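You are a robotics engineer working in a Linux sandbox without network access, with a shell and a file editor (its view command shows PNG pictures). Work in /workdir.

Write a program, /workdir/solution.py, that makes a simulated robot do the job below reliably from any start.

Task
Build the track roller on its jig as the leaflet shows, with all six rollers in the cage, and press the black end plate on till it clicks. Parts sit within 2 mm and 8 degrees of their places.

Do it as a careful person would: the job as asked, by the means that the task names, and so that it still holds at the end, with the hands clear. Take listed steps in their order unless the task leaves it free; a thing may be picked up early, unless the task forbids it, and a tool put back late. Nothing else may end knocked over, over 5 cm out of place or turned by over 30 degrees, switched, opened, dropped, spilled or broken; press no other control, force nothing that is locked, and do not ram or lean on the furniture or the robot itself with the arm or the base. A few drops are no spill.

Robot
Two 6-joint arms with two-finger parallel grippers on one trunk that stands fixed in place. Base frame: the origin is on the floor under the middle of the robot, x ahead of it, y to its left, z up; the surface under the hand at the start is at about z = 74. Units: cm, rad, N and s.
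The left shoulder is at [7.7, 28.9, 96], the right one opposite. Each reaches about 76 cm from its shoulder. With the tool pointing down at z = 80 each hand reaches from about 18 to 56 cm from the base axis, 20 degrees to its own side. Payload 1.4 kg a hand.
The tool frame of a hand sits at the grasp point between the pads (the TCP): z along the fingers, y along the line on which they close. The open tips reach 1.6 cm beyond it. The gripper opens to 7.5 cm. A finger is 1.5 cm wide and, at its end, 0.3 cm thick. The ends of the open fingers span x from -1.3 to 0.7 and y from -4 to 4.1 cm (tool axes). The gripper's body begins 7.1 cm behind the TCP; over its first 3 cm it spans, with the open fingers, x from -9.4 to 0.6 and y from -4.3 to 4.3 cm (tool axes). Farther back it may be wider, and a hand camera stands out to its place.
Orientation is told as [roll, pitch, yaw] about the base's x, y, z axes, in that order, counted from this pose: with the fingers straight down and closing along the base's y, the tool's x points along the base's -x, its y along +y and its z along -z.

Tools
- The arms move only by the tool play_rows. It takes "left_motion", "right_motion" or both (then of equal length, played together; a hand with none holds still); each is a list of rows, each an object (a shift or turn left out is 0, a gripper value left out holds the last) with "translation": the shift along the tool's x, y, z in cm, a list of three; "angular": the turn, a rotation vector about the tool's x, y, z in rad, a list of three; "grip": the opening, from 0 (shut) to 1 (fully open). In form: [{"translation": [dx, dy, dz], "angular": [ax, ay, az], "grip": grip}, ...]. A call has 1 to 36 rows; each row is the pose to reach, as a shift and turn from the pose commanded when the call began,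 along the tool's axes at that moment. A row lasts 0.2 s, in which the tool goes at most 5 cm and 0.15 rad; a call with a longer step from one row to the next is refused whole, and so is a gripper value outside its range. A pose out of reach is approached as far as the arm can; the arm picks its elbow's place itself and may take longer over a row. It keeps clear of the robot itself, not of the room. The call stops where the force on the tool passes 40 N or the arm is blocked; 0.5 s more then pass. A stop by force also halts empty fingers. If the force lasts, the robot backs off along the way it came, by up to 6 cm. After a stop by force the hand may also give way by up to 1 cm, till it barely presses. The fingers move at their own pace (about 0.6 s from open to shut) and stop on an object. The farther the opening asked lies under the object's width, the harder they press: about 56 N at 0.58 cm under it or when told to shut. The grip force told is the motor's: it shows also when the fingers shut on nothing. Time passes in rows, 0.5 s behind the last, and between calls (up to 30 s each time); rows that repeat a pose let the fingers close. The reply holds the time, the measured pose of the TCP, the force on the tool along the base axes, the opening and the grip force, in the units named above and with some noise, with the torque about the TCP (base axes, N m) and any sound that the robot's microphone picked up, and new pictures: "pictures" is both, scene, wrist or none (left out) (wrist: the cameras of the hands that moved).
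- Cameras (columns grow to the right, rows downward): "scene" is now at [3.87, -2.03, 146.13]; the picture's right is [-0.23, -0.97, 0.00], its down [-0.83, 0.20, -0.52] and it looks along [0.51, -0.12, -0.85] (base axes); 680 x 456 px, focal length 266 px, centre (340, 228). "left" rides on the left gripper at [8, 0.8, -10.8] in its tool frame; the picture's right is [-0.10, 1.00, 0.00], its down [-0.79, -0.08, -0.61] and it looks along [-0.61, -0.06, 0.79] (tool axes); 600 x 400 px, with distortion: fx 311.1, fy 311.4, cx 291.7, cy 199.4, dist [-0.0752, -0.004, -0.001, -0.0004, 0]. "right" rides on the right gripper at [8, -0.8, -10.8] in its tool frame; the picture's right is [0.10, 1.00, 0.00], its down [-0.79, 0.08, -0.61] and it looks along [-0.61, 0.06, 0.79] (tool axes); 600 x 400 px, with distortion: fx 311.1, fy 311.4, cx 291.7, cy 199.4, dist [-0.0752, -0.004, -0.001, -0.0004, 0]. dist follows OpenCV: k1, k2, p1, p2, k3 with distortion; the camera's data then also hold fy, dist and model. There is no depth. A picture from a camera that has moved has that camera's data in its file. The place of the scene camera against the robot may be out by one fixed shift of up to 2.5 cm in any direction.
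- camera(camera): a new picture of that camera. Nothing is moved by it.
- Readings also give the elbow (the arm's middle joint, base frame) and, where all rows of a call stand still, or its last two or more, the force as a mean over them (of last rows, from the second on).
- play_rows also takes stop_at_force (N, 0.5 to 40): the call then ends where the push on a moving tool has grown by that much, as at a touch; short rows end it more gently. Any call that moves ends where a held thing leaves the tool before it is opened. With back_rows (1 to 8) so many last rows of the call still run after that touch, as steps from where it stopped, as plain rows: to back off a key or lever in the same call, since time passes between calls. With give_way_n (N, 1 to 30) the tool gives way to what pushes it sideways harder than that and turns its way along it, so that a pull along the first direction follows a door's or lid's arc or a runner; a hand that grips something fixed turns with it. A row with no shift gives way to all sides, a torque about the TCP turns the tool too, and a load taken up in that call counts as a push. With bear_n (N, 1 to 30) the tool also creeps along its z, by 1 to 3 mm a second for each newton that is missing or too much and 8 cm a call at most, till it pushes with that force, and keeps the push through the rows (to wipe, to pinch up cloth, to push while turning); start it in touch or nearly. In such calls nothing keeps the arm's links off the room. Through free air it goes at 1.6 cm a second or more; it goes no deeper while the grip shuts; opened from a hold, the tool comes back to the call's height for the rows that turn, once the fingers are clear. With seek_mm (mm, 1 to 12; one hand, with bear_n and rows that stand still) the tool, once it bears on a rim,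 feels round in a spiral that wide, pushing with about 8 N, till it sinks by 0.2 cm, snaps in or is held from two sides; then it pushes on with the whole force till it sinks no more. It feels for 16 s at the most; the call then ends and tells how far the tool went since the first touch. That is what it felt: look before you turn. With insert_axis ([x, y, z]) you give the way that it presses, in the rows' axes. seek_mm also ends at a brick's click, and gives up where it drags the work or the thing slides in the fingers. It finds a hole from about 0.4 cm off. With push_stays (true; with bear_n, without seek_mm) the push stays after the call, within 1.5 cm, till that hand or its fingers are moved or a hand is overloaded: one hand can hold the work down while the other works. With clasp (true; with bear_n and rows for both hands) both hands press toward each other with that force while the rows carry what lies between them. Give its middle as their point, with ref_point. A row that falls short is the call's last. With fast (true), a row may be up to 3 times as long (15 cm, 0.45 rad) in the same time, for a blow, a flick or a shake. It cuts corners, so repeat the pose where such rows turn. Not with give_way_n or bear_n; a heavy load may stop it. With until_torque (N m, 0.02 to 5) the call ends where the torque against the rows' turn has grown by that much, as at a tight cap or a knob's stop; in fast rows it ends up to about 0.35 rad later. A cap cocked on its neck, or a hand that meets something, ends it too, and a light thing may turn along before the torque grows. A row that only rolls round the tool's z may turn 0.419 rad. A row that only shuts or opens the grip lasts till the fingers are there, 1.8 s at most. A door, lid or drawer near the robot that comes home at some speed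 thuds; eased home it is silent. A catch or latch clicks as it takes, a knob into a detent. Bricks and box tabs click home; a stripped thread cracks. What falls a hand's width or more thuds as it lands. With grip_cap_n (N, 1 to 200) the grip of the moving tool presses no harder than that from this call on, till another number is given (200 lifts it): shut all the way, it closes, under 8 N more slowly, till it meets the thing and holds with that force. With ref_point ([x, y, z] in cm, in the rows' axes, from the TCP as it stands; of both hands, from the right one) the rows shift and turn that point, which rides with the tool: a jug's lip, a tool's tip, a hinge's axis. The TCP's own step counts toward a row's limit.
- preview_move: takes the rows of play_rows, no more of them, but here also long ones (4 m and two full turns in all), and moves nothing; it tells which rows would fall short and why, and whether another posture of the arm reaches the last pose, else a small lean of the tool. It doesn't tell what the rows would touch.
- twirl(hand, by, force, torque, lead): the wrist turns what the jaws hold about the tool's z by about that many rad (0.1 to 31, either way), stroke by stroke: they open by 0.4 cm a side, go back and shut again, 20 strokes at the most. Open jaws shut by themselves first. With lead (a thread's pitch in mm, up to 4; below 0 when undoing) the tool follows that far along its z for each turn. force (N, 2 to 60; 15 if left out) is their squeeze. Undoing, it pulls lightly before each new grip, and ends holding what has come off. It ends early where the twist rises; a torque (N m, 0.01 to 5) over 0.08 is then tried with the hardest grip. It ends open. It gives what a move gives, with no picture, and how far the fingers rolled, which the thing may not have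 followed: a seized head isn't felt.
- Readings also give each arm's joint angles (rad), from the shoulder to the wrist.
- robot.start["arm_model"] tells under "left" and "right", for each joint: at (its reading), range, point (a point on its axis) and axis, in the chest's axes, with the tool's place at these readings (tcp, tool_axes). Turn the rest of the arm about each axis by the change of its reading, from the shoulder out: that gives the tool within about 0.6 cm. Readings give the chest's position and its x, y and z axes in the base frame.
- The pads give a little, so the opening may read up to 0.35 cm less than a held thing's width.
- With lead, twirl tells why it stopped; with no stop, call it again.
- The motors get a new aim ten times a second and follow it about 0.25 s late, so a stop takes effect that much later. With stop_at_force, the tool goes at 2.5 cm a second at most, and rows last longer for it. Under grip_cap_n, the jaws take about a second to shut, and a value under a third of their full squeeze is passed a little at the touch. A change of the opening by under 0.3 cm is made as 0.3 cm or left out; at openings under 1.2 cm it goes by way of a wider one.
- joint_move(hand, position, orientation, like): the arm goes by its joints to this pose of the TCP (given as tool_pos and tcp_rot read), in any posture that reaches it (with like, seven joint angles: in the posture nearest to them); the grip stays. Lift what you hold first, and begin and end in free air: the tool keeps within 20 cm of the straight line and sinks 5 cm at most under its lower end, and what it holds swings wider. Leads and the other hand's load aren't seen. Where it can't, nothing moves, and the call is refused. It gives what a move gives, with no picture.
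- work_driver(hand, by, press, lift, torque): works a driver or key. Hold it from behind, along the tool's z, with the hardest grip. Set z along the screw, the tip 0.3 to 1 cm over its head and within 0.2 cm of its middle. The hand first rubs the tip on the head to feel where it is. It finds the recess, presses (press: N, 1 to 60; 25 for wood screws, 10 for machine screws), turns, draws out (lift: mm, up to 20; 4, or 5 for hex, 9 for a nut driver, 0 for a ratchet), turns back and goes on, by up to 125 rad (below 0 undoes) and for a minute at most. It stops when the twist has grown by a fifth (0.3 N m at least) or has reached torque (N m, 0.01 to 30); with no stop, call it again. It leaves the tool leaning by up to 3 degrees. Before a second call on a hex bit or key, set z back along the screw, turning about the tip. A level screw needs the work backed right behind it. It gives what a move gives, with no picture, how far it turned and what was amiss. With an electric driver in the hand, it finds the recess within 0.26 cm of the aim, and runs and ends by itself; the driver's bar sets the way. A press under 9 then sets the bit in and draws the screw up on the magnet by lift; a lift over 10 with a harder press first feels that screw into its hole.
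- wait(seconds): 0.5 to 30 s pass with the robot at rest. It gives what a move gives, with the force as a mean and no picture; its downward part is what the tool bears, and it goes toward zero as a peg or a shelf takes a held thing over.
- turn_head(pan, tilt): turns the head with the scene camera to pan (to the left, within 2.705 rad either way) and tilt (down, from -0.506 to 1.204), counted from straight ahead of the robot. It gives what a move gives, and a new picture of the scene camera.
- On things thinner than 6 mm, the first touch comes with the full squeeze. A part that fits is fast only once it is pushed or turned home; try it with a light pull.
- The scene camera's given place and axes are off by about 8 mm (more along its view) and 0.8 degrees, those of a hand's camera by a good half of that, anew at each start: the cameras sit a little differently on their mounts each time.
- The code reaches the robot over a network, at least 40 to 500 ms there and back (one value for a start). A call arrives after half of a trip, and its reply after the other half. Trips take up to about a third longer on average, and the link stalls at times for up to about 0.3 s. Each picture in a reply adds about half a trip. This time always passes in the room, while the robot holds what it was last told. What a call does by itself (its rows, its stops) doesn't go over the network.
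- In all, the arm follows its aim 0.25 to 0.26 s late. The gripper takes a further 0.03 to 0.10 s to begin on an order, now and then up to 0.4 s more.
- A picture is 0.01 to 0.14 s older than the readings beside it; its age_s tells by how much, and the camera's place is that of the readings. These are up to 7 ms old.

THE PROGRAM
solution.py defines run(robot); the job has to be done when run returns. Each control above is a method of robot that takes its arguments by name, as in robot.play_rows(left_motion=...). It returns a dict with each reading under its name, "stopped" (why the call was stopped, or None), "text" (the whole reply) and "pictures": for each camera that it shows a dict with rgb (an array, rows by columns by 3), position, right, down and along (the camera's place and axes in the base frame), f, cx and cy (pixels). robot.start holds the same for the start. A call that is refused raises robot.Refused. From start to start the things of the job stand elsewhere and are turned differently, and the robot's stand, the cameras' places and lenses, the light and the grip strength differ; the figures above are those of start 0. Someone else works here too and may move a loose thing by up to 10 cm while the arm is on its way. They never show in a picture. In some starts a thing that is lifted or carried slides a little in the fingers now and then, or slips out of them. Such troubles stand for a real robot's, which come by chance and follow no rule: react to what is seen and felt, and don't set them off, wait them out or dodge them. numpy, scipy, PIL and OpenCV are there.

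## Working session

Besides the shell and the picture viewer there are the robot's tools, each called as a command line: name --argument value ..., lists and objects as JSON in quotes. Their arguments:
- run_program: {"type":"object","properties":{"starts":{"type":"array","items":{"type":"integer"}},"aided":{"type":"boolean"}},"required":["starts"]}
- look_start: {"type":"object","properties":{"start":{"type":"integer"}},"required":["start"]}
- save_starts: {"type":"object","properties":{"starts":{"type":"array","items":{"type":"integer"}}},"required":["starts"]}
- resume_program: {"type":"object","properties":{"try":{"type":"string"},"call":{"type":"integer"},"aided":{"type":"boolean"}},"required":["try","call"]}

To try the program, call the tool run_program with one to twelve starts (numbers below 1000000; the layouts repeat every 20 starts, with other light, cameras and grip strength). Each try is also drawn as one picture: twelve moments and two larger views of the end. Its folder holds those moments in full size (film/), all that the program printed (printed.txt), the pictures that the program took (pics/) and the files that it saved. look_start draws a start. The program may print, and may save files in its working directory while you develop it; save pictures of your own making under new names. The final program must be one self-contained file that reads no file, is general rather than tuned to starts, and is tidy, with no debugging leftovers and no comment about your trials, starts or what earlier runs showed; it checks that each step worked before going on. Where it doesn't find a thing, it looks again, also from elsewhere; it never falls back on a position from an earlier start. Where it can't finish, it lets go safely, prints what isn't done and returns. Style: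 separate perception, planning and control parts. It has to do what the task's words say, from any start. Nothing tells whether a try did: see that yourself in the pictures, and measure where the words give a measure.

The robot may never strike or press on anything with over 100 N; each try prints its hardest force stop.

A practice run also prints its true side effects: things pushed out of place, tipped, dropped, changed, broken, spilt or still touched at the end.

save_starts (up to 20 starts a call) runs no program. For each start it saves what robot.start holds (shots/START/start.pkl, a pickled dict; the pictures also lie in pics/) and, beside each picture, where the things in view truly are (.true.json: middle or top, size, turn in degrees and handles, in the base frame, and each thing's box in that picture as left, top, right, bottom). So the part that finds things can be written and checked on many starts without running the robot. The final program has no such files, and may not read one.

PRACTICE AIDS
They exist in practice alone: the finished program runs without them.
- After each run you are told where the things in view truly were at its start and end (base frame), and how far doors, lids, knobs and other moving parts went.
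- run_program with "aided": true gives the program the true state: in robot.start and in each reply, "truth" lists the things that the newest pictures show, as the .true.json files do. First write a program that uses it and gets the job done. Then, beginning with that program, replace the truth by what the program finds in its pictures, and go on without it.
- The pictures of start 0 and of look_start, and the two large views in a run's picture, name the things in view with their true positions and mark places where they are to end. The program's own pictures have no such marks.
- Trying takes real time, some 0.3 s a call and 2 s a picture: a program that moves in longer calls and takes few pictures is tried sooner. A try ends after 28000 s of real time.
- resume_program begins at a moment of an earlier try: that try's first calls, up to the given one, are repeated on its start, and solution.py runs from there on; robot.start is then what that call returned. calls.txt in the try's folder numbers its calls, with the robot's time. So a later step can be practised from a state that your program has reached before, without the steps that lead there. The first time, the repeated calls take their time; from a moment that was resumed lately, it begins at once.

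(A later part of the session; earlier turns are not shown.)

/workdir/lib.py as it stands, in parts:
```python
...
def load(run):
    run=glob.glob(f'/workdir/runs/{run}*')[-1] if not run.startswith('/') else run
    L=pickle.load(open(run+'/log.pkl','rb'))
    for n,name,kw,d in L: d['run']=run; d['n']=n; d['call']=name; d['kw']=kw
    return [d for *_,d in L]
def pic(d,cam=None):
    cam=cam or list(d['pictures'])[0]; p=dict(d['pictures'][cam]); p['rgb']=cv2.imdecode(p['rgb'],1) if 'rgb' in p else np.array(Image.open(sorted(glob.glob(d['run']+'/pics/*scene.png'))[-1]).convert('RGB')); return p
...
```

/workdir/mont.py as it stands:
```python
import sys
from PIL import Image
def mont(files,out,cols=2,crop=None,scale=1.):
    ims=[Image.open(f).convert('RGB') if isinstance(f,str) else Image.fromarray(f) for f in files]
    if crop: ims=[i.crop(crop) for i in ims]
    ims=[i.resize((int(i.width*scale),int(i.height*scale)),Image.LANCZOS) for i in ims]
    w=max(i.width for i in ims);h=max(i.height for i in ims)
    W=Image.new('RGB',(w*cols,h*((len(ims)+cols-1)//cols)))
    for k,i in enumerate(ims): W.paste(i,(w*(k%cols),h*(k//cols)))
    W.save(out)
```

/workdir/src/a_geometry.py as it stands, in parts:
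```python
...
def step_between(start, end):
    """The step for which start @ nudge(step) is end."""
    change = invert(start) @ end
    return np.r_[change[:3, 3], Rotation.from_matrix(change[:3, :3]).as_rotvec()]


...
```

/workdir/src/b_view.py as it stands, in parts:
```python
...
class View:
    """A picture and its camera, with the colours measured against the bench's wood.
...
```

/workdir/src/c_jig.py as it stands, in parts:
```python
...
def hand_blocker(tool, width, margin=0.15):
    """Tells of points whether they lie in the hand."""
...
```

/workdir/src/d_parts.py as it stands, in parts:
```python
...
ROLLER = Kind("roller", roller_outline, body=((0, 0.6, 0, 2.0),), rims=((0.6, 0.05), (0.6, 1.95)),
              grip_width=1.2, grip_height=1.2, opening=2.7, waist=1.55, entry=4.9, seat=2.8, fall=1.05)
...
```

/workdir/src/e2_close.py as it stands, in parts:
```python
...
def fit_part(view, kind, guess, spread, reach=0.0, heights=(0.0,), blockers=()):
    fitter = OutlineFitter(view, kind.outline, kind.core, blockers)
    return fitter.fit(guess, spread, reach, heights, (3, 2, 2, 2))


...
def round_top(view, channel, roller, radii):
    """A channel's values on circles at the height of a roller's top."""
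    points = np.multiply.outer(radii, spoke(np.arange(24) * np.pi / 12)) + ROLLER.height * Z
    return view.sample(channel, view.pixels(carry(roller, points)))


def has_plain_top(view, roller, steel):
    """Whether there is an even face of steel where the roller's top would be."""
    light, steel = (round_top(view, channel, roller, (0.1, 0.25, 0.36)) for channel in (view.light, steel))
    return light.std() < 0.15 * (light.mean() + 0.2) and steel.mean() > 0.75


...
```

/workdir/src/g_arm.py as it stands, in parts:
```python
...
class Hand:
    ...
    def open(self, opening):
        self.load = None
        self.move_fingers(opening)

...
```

View /workdir/a.png

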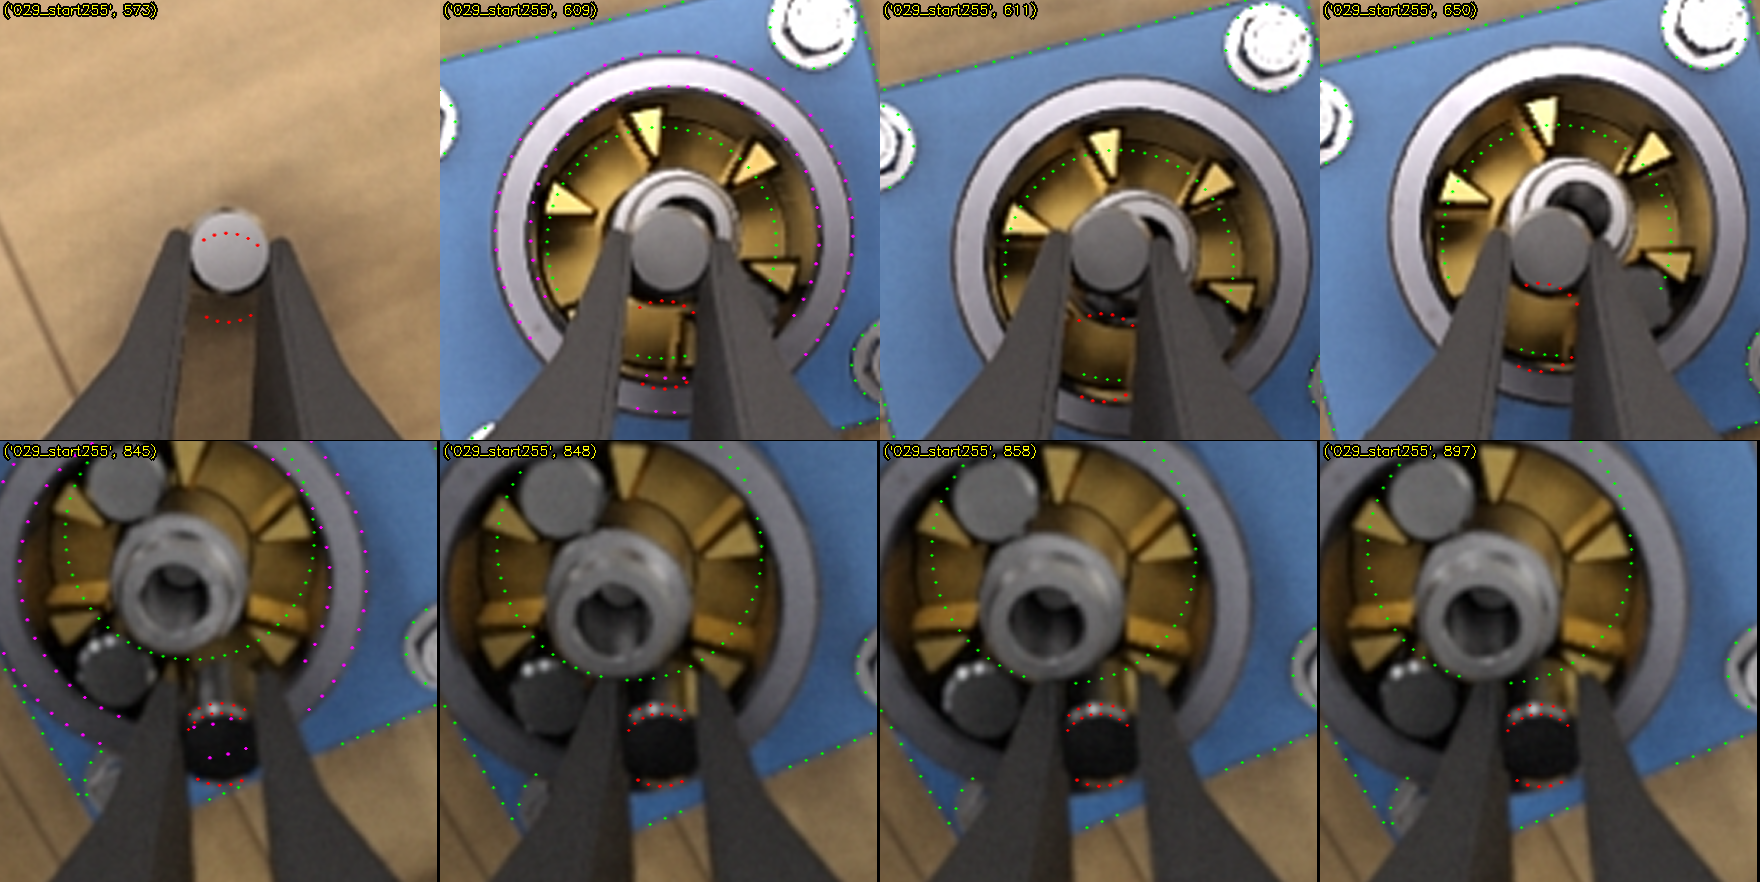

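```bash
cd /workdir && cat > t54.py <<'E'
from lib import *
def job(r):
    L=load(r); out=[]; prev=None
    for d in L:
        if not(d.get('load') and d['load'][0]=='roller' and d['pictures']):
            if d['pictures']: prev=None
            continue
        f=[p for n,p in d.get('fits',[]) if n=='roller']
        if not f: continue
        v=View(pic(d),d['pose'],[hand_blocker(d['tool'],d['width']+0.1)]); g=d['tool']@d['load'][1]
        first=prev is None; prev=1
        old=fit_part(v,ROLLER,g,[0.15,0.06,0.02,0.004,0.004,1e-4],0.25)
        new=fit_part(v,ROLLER,g,[0.3,0.06,0.02,0.004,0.004,1e-4],0.7)
        tilt=np.degrees(np.arcsin(np.hypot(*d['tool'][:2,2])))*np.sign(-d['tool'][2,0] if False else (d['tool'][2,0]))
        out.append((r[-12:],d['n'],first,tilt,old.support,new.support,10*step_between(g,old.pose)[0],10*step_between(g,new.pose)[0],has_plain_top(v,old.pose,v.mirror),has_plain_top(v,new.pose,v.mirror),new.seen,
            round_top(v,v.light,new.pose,(0.1,0.25,0.36)).std()/(round_top(v,v.light,new.pose,(0.1,0.25,0.36)).mean()+0.2),round_top(v,v.mirror,new.pose,(0.1,0.25,0.36)).mean()))
    return out
if __name__=='__main__':
    from multiprocessing import Pool
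    with Pool() as p: R=sum(p.map(job,sorted(sum([glob.glob(f'/workdir/runs/{k}*') for k in ('024','025','028','029')],[])),1),[])
    pickle.dump(R,open('ld.pkl','wb')); print(len(R))
    print('support pct',np.percentile([r[5] for r in R],[1,5,25,50]),'first dx',np.percentile([r[7] for r in R if r[2]],[0,5,50,95,100]))
    for r in R:
        if abs(r[6]-r[7])>0.5 or not r[9] or r[5]<0.45: print(r[0],r[1],'F' if r[2] else ' ','tilt %.0f sup %.2f %.2f dx %.1f %.1f plain %d %d seen %.2f std %.2f mir %.2f'%r[3:])
E
python t54.py | head -120
```

```text
659
support pct [0.292 0.495 0.681 0.808] first dx [-5.365 -0.648 -0.013  0.747  1.608]
024_start103 262   tilt -0 sup 0.41 0.41 dx -0.2 -0.1 plain 1 1 seen 0.48 std 0.05 mir 1.00
024_start103 289   tilt 1 sup 0.58 0.58 dx 0.1 0.1 plain 0 0 seen 0.48 std 0.21 mir 1.00
024_start103 291   tilt 0 sup 0.51 0.51 dx 0.1 0.1 plain 0 0 seen 0.54 std 0.16 mir 1.00
024_start104 325 F tilt 12 sup 0.74 0.74 dx -0.1 -0.1 plain 0 0 seen 0.54 std 0.18 mir 1.00
024_start104 329   tilt 12 sup 0.89 0.89 dx -0.1 -0.1 plain 0 0 seen 0.54 std 0.19 mir 1.00
024_start104 335   tilt 12 sup 0.95 0.95 dx -0.0 -0.0 plain 0 0 seen 0.54 std 0.19 mir 1.00
024_start115 209   tilt -1 sup 0.35 0.53 dx -1.3 -1.5 plain 0 0 seen 0.54 std 0.50 mir 1.00
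024_start115 385 F tilt -36 sup 0.35 0.36 dx 0.6 1.0 plain 1 1 seen 0.48 std 0.05 mir 0.83
024_start115 404 F tilt -8 sup 0.92 0.92 dx -0.1 -0.1 plain 0 0 seen 0.54 std 0.19 mir 1.00
024_start128 448 F tilt 12 sup 0.59 0.58 dx -0.1 -0.1 plain 0 0 seen 0.50 std 0.16 mir 1.00
024_start134 206   tilt 13 sup 0.94 0.94 dx -0.1 -0.1 plain 0 0 seen 0.50 std 0.21 mir 1.00
024_start134 209   tilt 12 sup 0.91 0.91 dx -0.0 -0.0 plain 0 0 seen 0.50 std 0.22 mir 1.00
024_start134 211   tilt 12 sup 0.83 0.83 dx -0.0 -0.0 plain 0 0 seen 0.50 std 0.23 mir 1.00
024_start134 215   tilt 13 sup 0.96 0.96 dx 0.1 0.1 plain 0 0 seen 0.50 std 0.22 mir 1.00
024_start134 219   tilt 12 sup 0.96 0.96 dx -0.0 -0.0 plain 0 0 seen 0.48 std 0.21 mir 1.00
024_start134 222   tilt 12 sup 0.84 0.84 dx 0.1 0.1 plain 0 0 seen 0.48 std 0.21 mir 1.00
024_start134 387 F tilt -29 sup 0.25 0.26 dx 1.0 1.2 plain 1 1 seen 0.40 std 0.02 mir 0.98
024_start134 403   tilt -30 sup 0.20 0.49 dx 1.1 3.0 plain 1 0 seen 0.40 std 0.19 mir 0.99
024_start134 421   tilt -30 sup 0.26 0.38 dx -1.3 -3.6 plain 0 0 seen 0.48 std 0.03 mir 0.00
024_start134 424   tilt -29 sup 0.19 0.27 dx 0.1 -5.4 plain 0 0 seen 0.71 std 0.21 mir 0.35
024_start134 429   tilt -29 sup 0.18 0.27 dx 0.1 -5.4 plain 0 0 seen 0.71 std 0.20 mir 0.37
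024_start134 434   tilt -29 sup 0.19 0.35 dx 0.1 3.0 plain 0 0 seen 0.42 std 0.01 mir 0.00
024_start134 439   tilt -29 sup 0.15 0.27 dx 1.6 -5.4 plain 0 0 seen 0.71 std 0.20 mir 0.37
024_start134 441   tilt -30 sup 0.35 0.29 dx -0.2 -6.2 plain 0 0 seen 0.79 std 0.20 mir 0.51
024_start134 445   tilt -30 sup 0.39 0.39 dx 0.2 0.2 plain 0 0 seen 0.48 std 0.02 mir 0.00
024_start134 448   tilt -28 sup 0.22 0.23 dx -0.1 -0.1 plain 0 0 seen 0.48 std 0.02 mir 0.00
024_start134 452   tilt -29 sup 0.36 0.26 dx 0.1 -5.7 plain 0 0 seen 0.71 std 0.21 mir 0.40
024_start134 454   tilt -29 sup 0.26 0.29 dx 0.2 -6.7 plain 0 0 seen 0.83 std 0.23 mir 0.50
024_start134 479 F tilt -8 sup 0.84 0.84 dx 0.1 0.1 plain 0 0 seen 0.48 std 0.33 mir 0.93
025_start104 360 F tilt 33 sup 0.26 0.33 dx 1.8 -4.0 plain 0 1 seen 0.50 std 0.12 mir 0.90
025_start104 399 F tilt 12 sup 0.77 0.73 dx 1.4 1.5 plain 0 0 seen 0.54 std 0.20 mir 1.00
025_start104 403   tilt 12 sup 0.88 0.88 dx -0.1 -0.1 plain 0 0 seen 0.54 std 0.19 mir 1.00
025_start104 408   tilt 12 sup 0.82 0.78 dx -0.0 -0.0 plain 0 0 seen 0.54 std 0.20 mir 1.00
025_start104 413   tilt 12 sup 0.86 0.86 dx 0.1 0.1 plain 0 0 seen 0.54 std 0.20 mir 1.00
025_start104 418   tilt 12 sup 0.76 0.76 dx -0.0 -0.0 plain 0 0 seen 0.54 std 0.19 mir 1.00
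025_start120 214 F tilt 12 sup 0.74 0.74 dx -0.2 -0.2 plain 0 0 seen 0.50 std 0.22 mir 1.00
025_start120 320 F tilt 24 sup 0.55 0.55 dx 0.2 0.2 plain 0 0 seen 0.50 std 0.16 mir 1.00
025_start120 326   tilt 24 sup 0.88 0.88 dx -0.0 -0.0 plain 0 0 seen 0.50 std 0.15 mir 1.00
025_start120 330   tilt 24 sup 0.92 0.92 dx 0.0 0.0 plain 0 0 seen 0.50 std 0.15 mir 1.00
025_start121 404   tilt -8 sup 0.86 0.86 dx -0.1 -0.1 plain 0 0 seen 0.48 std 0.08 mir 0.74
025_start121 410   tilt -8 sup 0.89 0.89 dx -0.0 -0.0 plain 0 0 seen 0.48 std 0.09 mir 0.70
025_start121 416   tilt -9 sup 0.88 0.88 dx 0.0 0.0 plain 0 0 seen 0.50 std 0.08 mir 0.72
025_start121 418   tilt -9 sup 0.84 0.84 dx -0.0 -0.0 plain 0 0 seen 0.48 std 0.09 mir 0.70
025_start121 427   tilt -9 sup 0.87 0.87 dx -0.0 -0.0 plain 0 0 seen 0.48 std 0.09 mir 0.72
025_start121 429   tilt -9 sup 0.80 0.80 dx 0.0 0.0 plain 0 0 seen 0.48 std 0.08 mir 0.70
025_start121 433   tilt -8 sup 0.82 0.82 dx -0.0 -0.0 plain 0 0 seen 0.48 std 0.09 mir 0.70
025_start121 438   tilt -9 sup 0.82 0.82 dx -0.0 -0.0 plain 0 0 seen 0.48 std 0.08 mir 0.72
025_start121 442   tilt -8 sup 0.87 0.87 dx 0.0 0.0 plain 0 0 seen 0.48 std 0.09 mir 0.70
025_start121 447   tilt -8 sup 0.88 0.88 dx -0.0 -0.0 plain 0 0 seen 0.48 std 0.09 mir 0.72
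025_start121 453   tilt -9 sup 0.77 0.77 dx 0.0 0.0 plain 0 0 seen 0.48 std 0.09 mir 0.75
025_start125 258 F tilt 24 sup 0.42 0.42 dx 0.4 0.4 plain 1 1 seen 0.54 std 0.12 mir 1.00
025_start125 262   tilt 24 sup 0.85 0.85 dx -0.8 -0.8 plain 0 0 seen 0.54 std 0.15 mir 1.00
025_start127 290   tilt 0 sup 0.60 0.60 dx -1.7 -1.8 plain 0 0 seen 0.52 std 0.56 mir 1.00
025_start127 294   tilt 0 sup 0.60 0.62 dx -0.0 -0.0 plain 0 0 seen 0.52 std 0.58 mir 1.00
025_start127 433   tilt -8 sup 0.84 0.84 dx 0.1 0.1 plain 0 0 seen 0.54 std 0.39 mir 1.00
025_start127 437   tilt -8 sup 0.76 0.76 dx -0.0 -0.0 plain 0 0 seen 0.54 std 0.52 mir 1.00
025_start130 330   tilt -0 sup 0.88 0.88 dx -0.0 -0.0 plain 0 0 seen 0.50 std 0.15 mir 1.00
025_start130 341   tilt 1 sup 0.88 0.88 dx -0.0 -0.0 plain 0 0 seen 0.50 std 0.16 mir 1.00
025_start131 221   tilt -0 sup 0.50 0.50 dx -1.8 -1.8 plain 0 0 seen 0.50 std 0.64 mir 1.00
028_start113 407 F tilt 12 sup 0.84 0.84 dx 1.4 1.4 plain 0 0 seen 0.48 std 0.17 mir 1.00
028_start144 310   tilt 12 sup 0.73 0.73 dx -0.1 -0.1 plain 0 0 seen 0.54 std 0.17 mir 0.99
028_start144 437 F tilt 33 sup 0.34 0.34 dx -0.8 -0.9 plain 1 1 seen 0.50 std 0.06 mir 0.97
029_start240 565 F tilt 24 sup 0.73 0.73 dx -0.1 -0.1 plain 0 0 seen 0.46 std 0.16 mir 1.00
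029_start240 569   tilt 24 sup 0.91 0.91 dx -0.0 -0.0 plain 0 0 seen 0.46 std 0.18 mir 1.00
029_start240 571   tilt 24 sup 0.96 0.96 dx -0.0 -0.0 plain 0 0 seen 0.50 std 0.18 mir 1.00
029_start240 573   tilt 24 sup 0.71 0.71 dx -0.0 -0.0 plain 0 0 seen 0.50 std 0.18 mir 0.99
029_start245 499   tilt 24 sup 0.92 0.92 dx -0.1 -0.1 plain 0 0 seen 0.50 std 0.23 mir 1.00
029_start245 503   tilt 24 sup 0.96 0.96 dx -0.0 -0.0 plain 0 0 seen 0.50 std 0.24 mir 1.00
029_start245 905   tilt 33 sup 0.48 0.43 dx 1.2 1.2 plain 1 1 seen 0.46 std 0.10 mir 1.00
029_start245 1061   tilt -8 sup 0.50 0.54 dx -0.0 5.6 plain 0 1 seen 0.54 std 0.01 mir 1.00
029_start245 1064   tilt -8 sup 0.46 0.54 dx -0.0 5.6 plain 0 1 seen 0.54 std 0.01 mir 1.00
029_start246 536 F tilt -8 sup 0.87 0.87 dx 0.2 0.2 plain 0 0 seen 0.48 std 0.18 mir 1.00
029_start255 573 F tilt 33 sup 0.11 0.32 dx -1.3 -5.4 plain 0 1 seen 0.67 std 0.06 mir 1.00
029_start255 577   tilt 34 sup 0.43 0.56 dx 2.7 -4.9 plain 0 1 seen 0.67 std 0.05 mir 1.00
029_start255 581   tilt 33 sup 0.40 0.54 dx 1.1 -7.2 plain 0 1 seen 0.67 std 0.05 mir 1.00
029_start255 585   tilt 34 sup 0.50 0.45 dx 0.2 0.2 plain 0 0 seen 0.42 std 0.26 mir 0.46
029_start255 591   tilt 33 sup 0.60 0.64 dx 0.4 0.4 plain 0 0 seen 0.46 std 0.26 mir 0.46
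029_start255 593   tilt 35 sup 0.71 0.58 dx 1.8 1.7 plain 0 0 seen 0.42 std 0.22 mir 0.41
029_start255 597   tilt 31 sup 0.54 0.50 dx -0.1 -0.1 plain 0 0 seen 0.42 std 0.21 mir 0.30
029_start255 603   tilt 34 sup 0.62 0.69 dx 1.0 1.0 plain 0 0 seen 0.46 std 0.24 mir 0.35
029_start255 609   tilt 34 sup 0.75 0.75 dx 0.4 0.4 plain 0 0 seen 0.42 std 0.25 mir 0.29
029_start255 611   tilt 35 sup 0.42 0.45 dx 1.7 1.8 plain 0 0 seen 0.42 std 0.24 mir 0.35
029_start255 615   tilt 31 sup 0.33 0.56 dx -2.5 5.3 plain 0 0 seen 0.38 std 0.07 mir 0.22
029_start255 620   tilt 34 sup 0.65 0.60 dx -0.3 -0.4 plain 0 0 seen 0.42 std 0.26 mir 0.33
029_start255 626   tilt 33 sup 0.65 0.65 dx -0.7 -0.7 plain 0 0 seen 0.42 std 0.24 mir 0.25
029_start255 631   tilt 34 sup 0.67 0.62 dx -0.3 -0.3 plain 0 0 seen 0.46 std 0.27 mir 0.41
029_start255 637   tilt 33 sup 0.57 0.57 dx 0.6 0.6 plain 0 0 seen 0.46 std 0.26 mir 0.31
029_start255 643   tilt 33 sup 0.65 0.65 dx 0.1 0.1 plain 0 0 seen 0.42 std 0.26 mir 0.31
029_start255 650   tilt 35 sup 0.58 0.59 dx -0.9 -0.9 plain 0 0 seen 0.46 std 0.24 mir 0.24
029_start255 654   tilt 29 sup 0.47 0.40 dx 1.0 0.9 plain 0 0 seen 0.46 std 0.24 mir 0.44
029_start255 660   tilt 32 sup 0.32 0.49 dx -0.9 -1.3 plain 0 0 seen 0.46 std 0.31 mir 0.81
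029_start255 666   tilt 33 sup 0.59 0.81 dx 0.7 3.7 plain 0 0 seen 0.46 std 0.37 mir 0.33
029_start255 670   tilt 33 sup 0.55 0.63 dx -0.0 -0.0 plain 0 0 seen 0.46 std 0.24 mir 0.38
029_start255 676   tilt 32 sup 0.59 0.60 dx -1.6 -1.6 plain 0 0 seen 0.42 std 0.30 mir 0.76
029_start255 682   tilt 34 sup 0.32 0.61 dx 1.3 6.4 plain 0 0 seen 0.38 std 0.25 mir 0.45
029_start255 687   tilt 35 sup 0.49 0.60 dx 0.4 3.4 plain 0 0 seen 0.38 std 0.23 mir 0.50
029_start255 691   tilt 32 sup 0.18 0.39 dx -1.2 0.8 plain 0 0 seen 0.42 std 0.21 mir 0.29
029_start255 697   tilt 34 sup 0.55 0.55 dx 0.7 0.8 plain 0 0 seen 0.46 std 0.24 mir 0.23
029_start255 702   tilt 34 sup 0.68 0.64 dx 0.3 0.3 plain 0 0 seen 0.46 std 0.26 mir 0.26
029_start255 708   tilt 34 sup 0.59 0.59 dx -0.9 -0.9 plain 0 0 seen 0.46 std 0.26 mir 0.34
029_start255 710   tilt 34 sup 0.59 0.59 dx 0.6 0.6 plain 0 0 seen 0.46 std 0.26 mir 0.26
029_start255 712   tilt 36 sup 0.68 0.68 dx 1.8 1.9 plain 0 0 seen 0.46 std 0.24 mir 0.27
029_start255 716   tilt 29 sup 0.44 0.55 dx -0.2 -4.6 plain 0 0 seen 0.46 std 0.21 mir 0.67
029_start255 720   tilt 34 sup 0.57 0.57 dx -0.5 -0.5 plain 0 0 seen 0.46 std 0.23 mir 0.46
029_start255 723   tilt 34 sup 0.55 0.55 dx -0.1 -0.1 plain 0 0 seen 0.46 std 0.23 mir 0.35
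029_start255 729   tilt 34 sup 0.59 0.59 dx 0.7 0.7 plain 0 0 seen 0.46 std 0.24 mir 0.45
029_start255 735   tilt 33 sup 0.59 0.60 dx -0.6 -0.6 plain 0 0 seen 0.42 std 0.25 mir 0.53
029_start255 740   tilt 34 sup 0.46 0.56 dx -1.5 -1.6 plain 0 0 seen 0.46 std 0.21 mir 0.26
029_start255 747   tilt 35 sup 0.64 0.64 dx -0.1 -0.1 plain 0 0 seen 0.46 std 0.22 mir 0.34
029_start255 837 F tilt 12 sup 0.35 0.32 dx -0.1 -0.0 plain 0 0 seen 0.48 std 0.22 mir 1.00
029_start255 1010   tilt -8 sup 0.63 0.63 dx -0.1 -0.1 plain 0 0 seen 0.48 std 0.15 mir 0.99
029_start255 1016   tilt -8 sup 0.63 0.62 dx -0.0 7.8 plain 1 0 seen 0.48 std 0.60 mir 1.00
029_start255 1020   tilt -8 sup 0.73 0.52 dx -0.0 7.1 plain 1 0 seen 0.45 std 0.60 mir 0.98
029_start255 1023   tilt -8 sup 0.70 0.54 dx -0.0 7.0 plain 1 0 seen 0.45 std 0.57 mir 0.98
```

```bash
cd /workdir; ls; wc -l src/*.py dev*.py; cat mk.sh; cat ed.py
```

```text
H.pkl
S.pkl
S17.pkl
a.png
al.pkl
b.png
bak
base.py
c.png
cal.pkl
dev.py
dev_data.py
dev_drop.py
e1.py
e2.py
e3.py
e4.py
e5.py
ed.py
ev.py
insp.pkl
iv.pkl
lay.py
ld.pkl
lib.py
mk.sh
mont.py
old
pics
replay.py
rl.pkl
runs
shots
show.py
solution.py
src
start0
t1.py
t10.py
t11.py
t12.py
t13.py
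t14.py
t15.py
t16.py
t17.py
t18.py
t19.py
t2.py
t20.py
t21.py
t22.py
t23.py
t24.py
t25.py
t26.py
t27.py
t28.py
t29.py
t3.py
t30.py
t31.py
t32.py
t33.py
t34.py
t35.py
t36.py
t37.py
t38.py
t39.py
t4.py
t40.py
t41.py
t42.py
t43.py
t44.py
t45.py
t46.py
t47.py
t48.py
t49.py
t5.py
t50.py
t51.py
t52.py
t53.py
t54.py
t6.py
t7.py
t8.py
t9.py
vis.py
x1.py
x2.py
x3.py
   192 src/a_geometry.py
   292 src/b_view.py
   201 src/c_jig.py
   176 src/d_parts.py
   323 src/e1_survey.py
   154 src/e2_close.py
   143 src/e3_astray.py
   336 src/f_plan.py
   202 src/g_arm.py
   647 src/h_job.py
    32 dev.py
    27 dev_data.py
    18 dev_drop.py
  2743 total
cd /workdir; cat src/*.py dev.py > solution.py; python -c "import solution" && mkdir -p bak && tar czf bak/src_$(date +%d%H%M%S).tgz src
import os; os.chdir('/workdir')
def sub(f,a,b,cnt=1):
    f='src/'+[x for x in sorted(os.listdir('src')) if x.startswith(f)][0]
    s=open(f).read(); assert a in s,(f,a); open(f,'w').write(s.replace(a,b,cnt))
def between(f,a,b,new):
    f='src/'+[x for x in sorted(os.listdir('src')) if x.startswith(f)][0]
    s=open(f).read(); i=s.index(a); j=s.index(b,i) if b else len(s); open(f,'w').write(s[:i]+new+s[j:])
```

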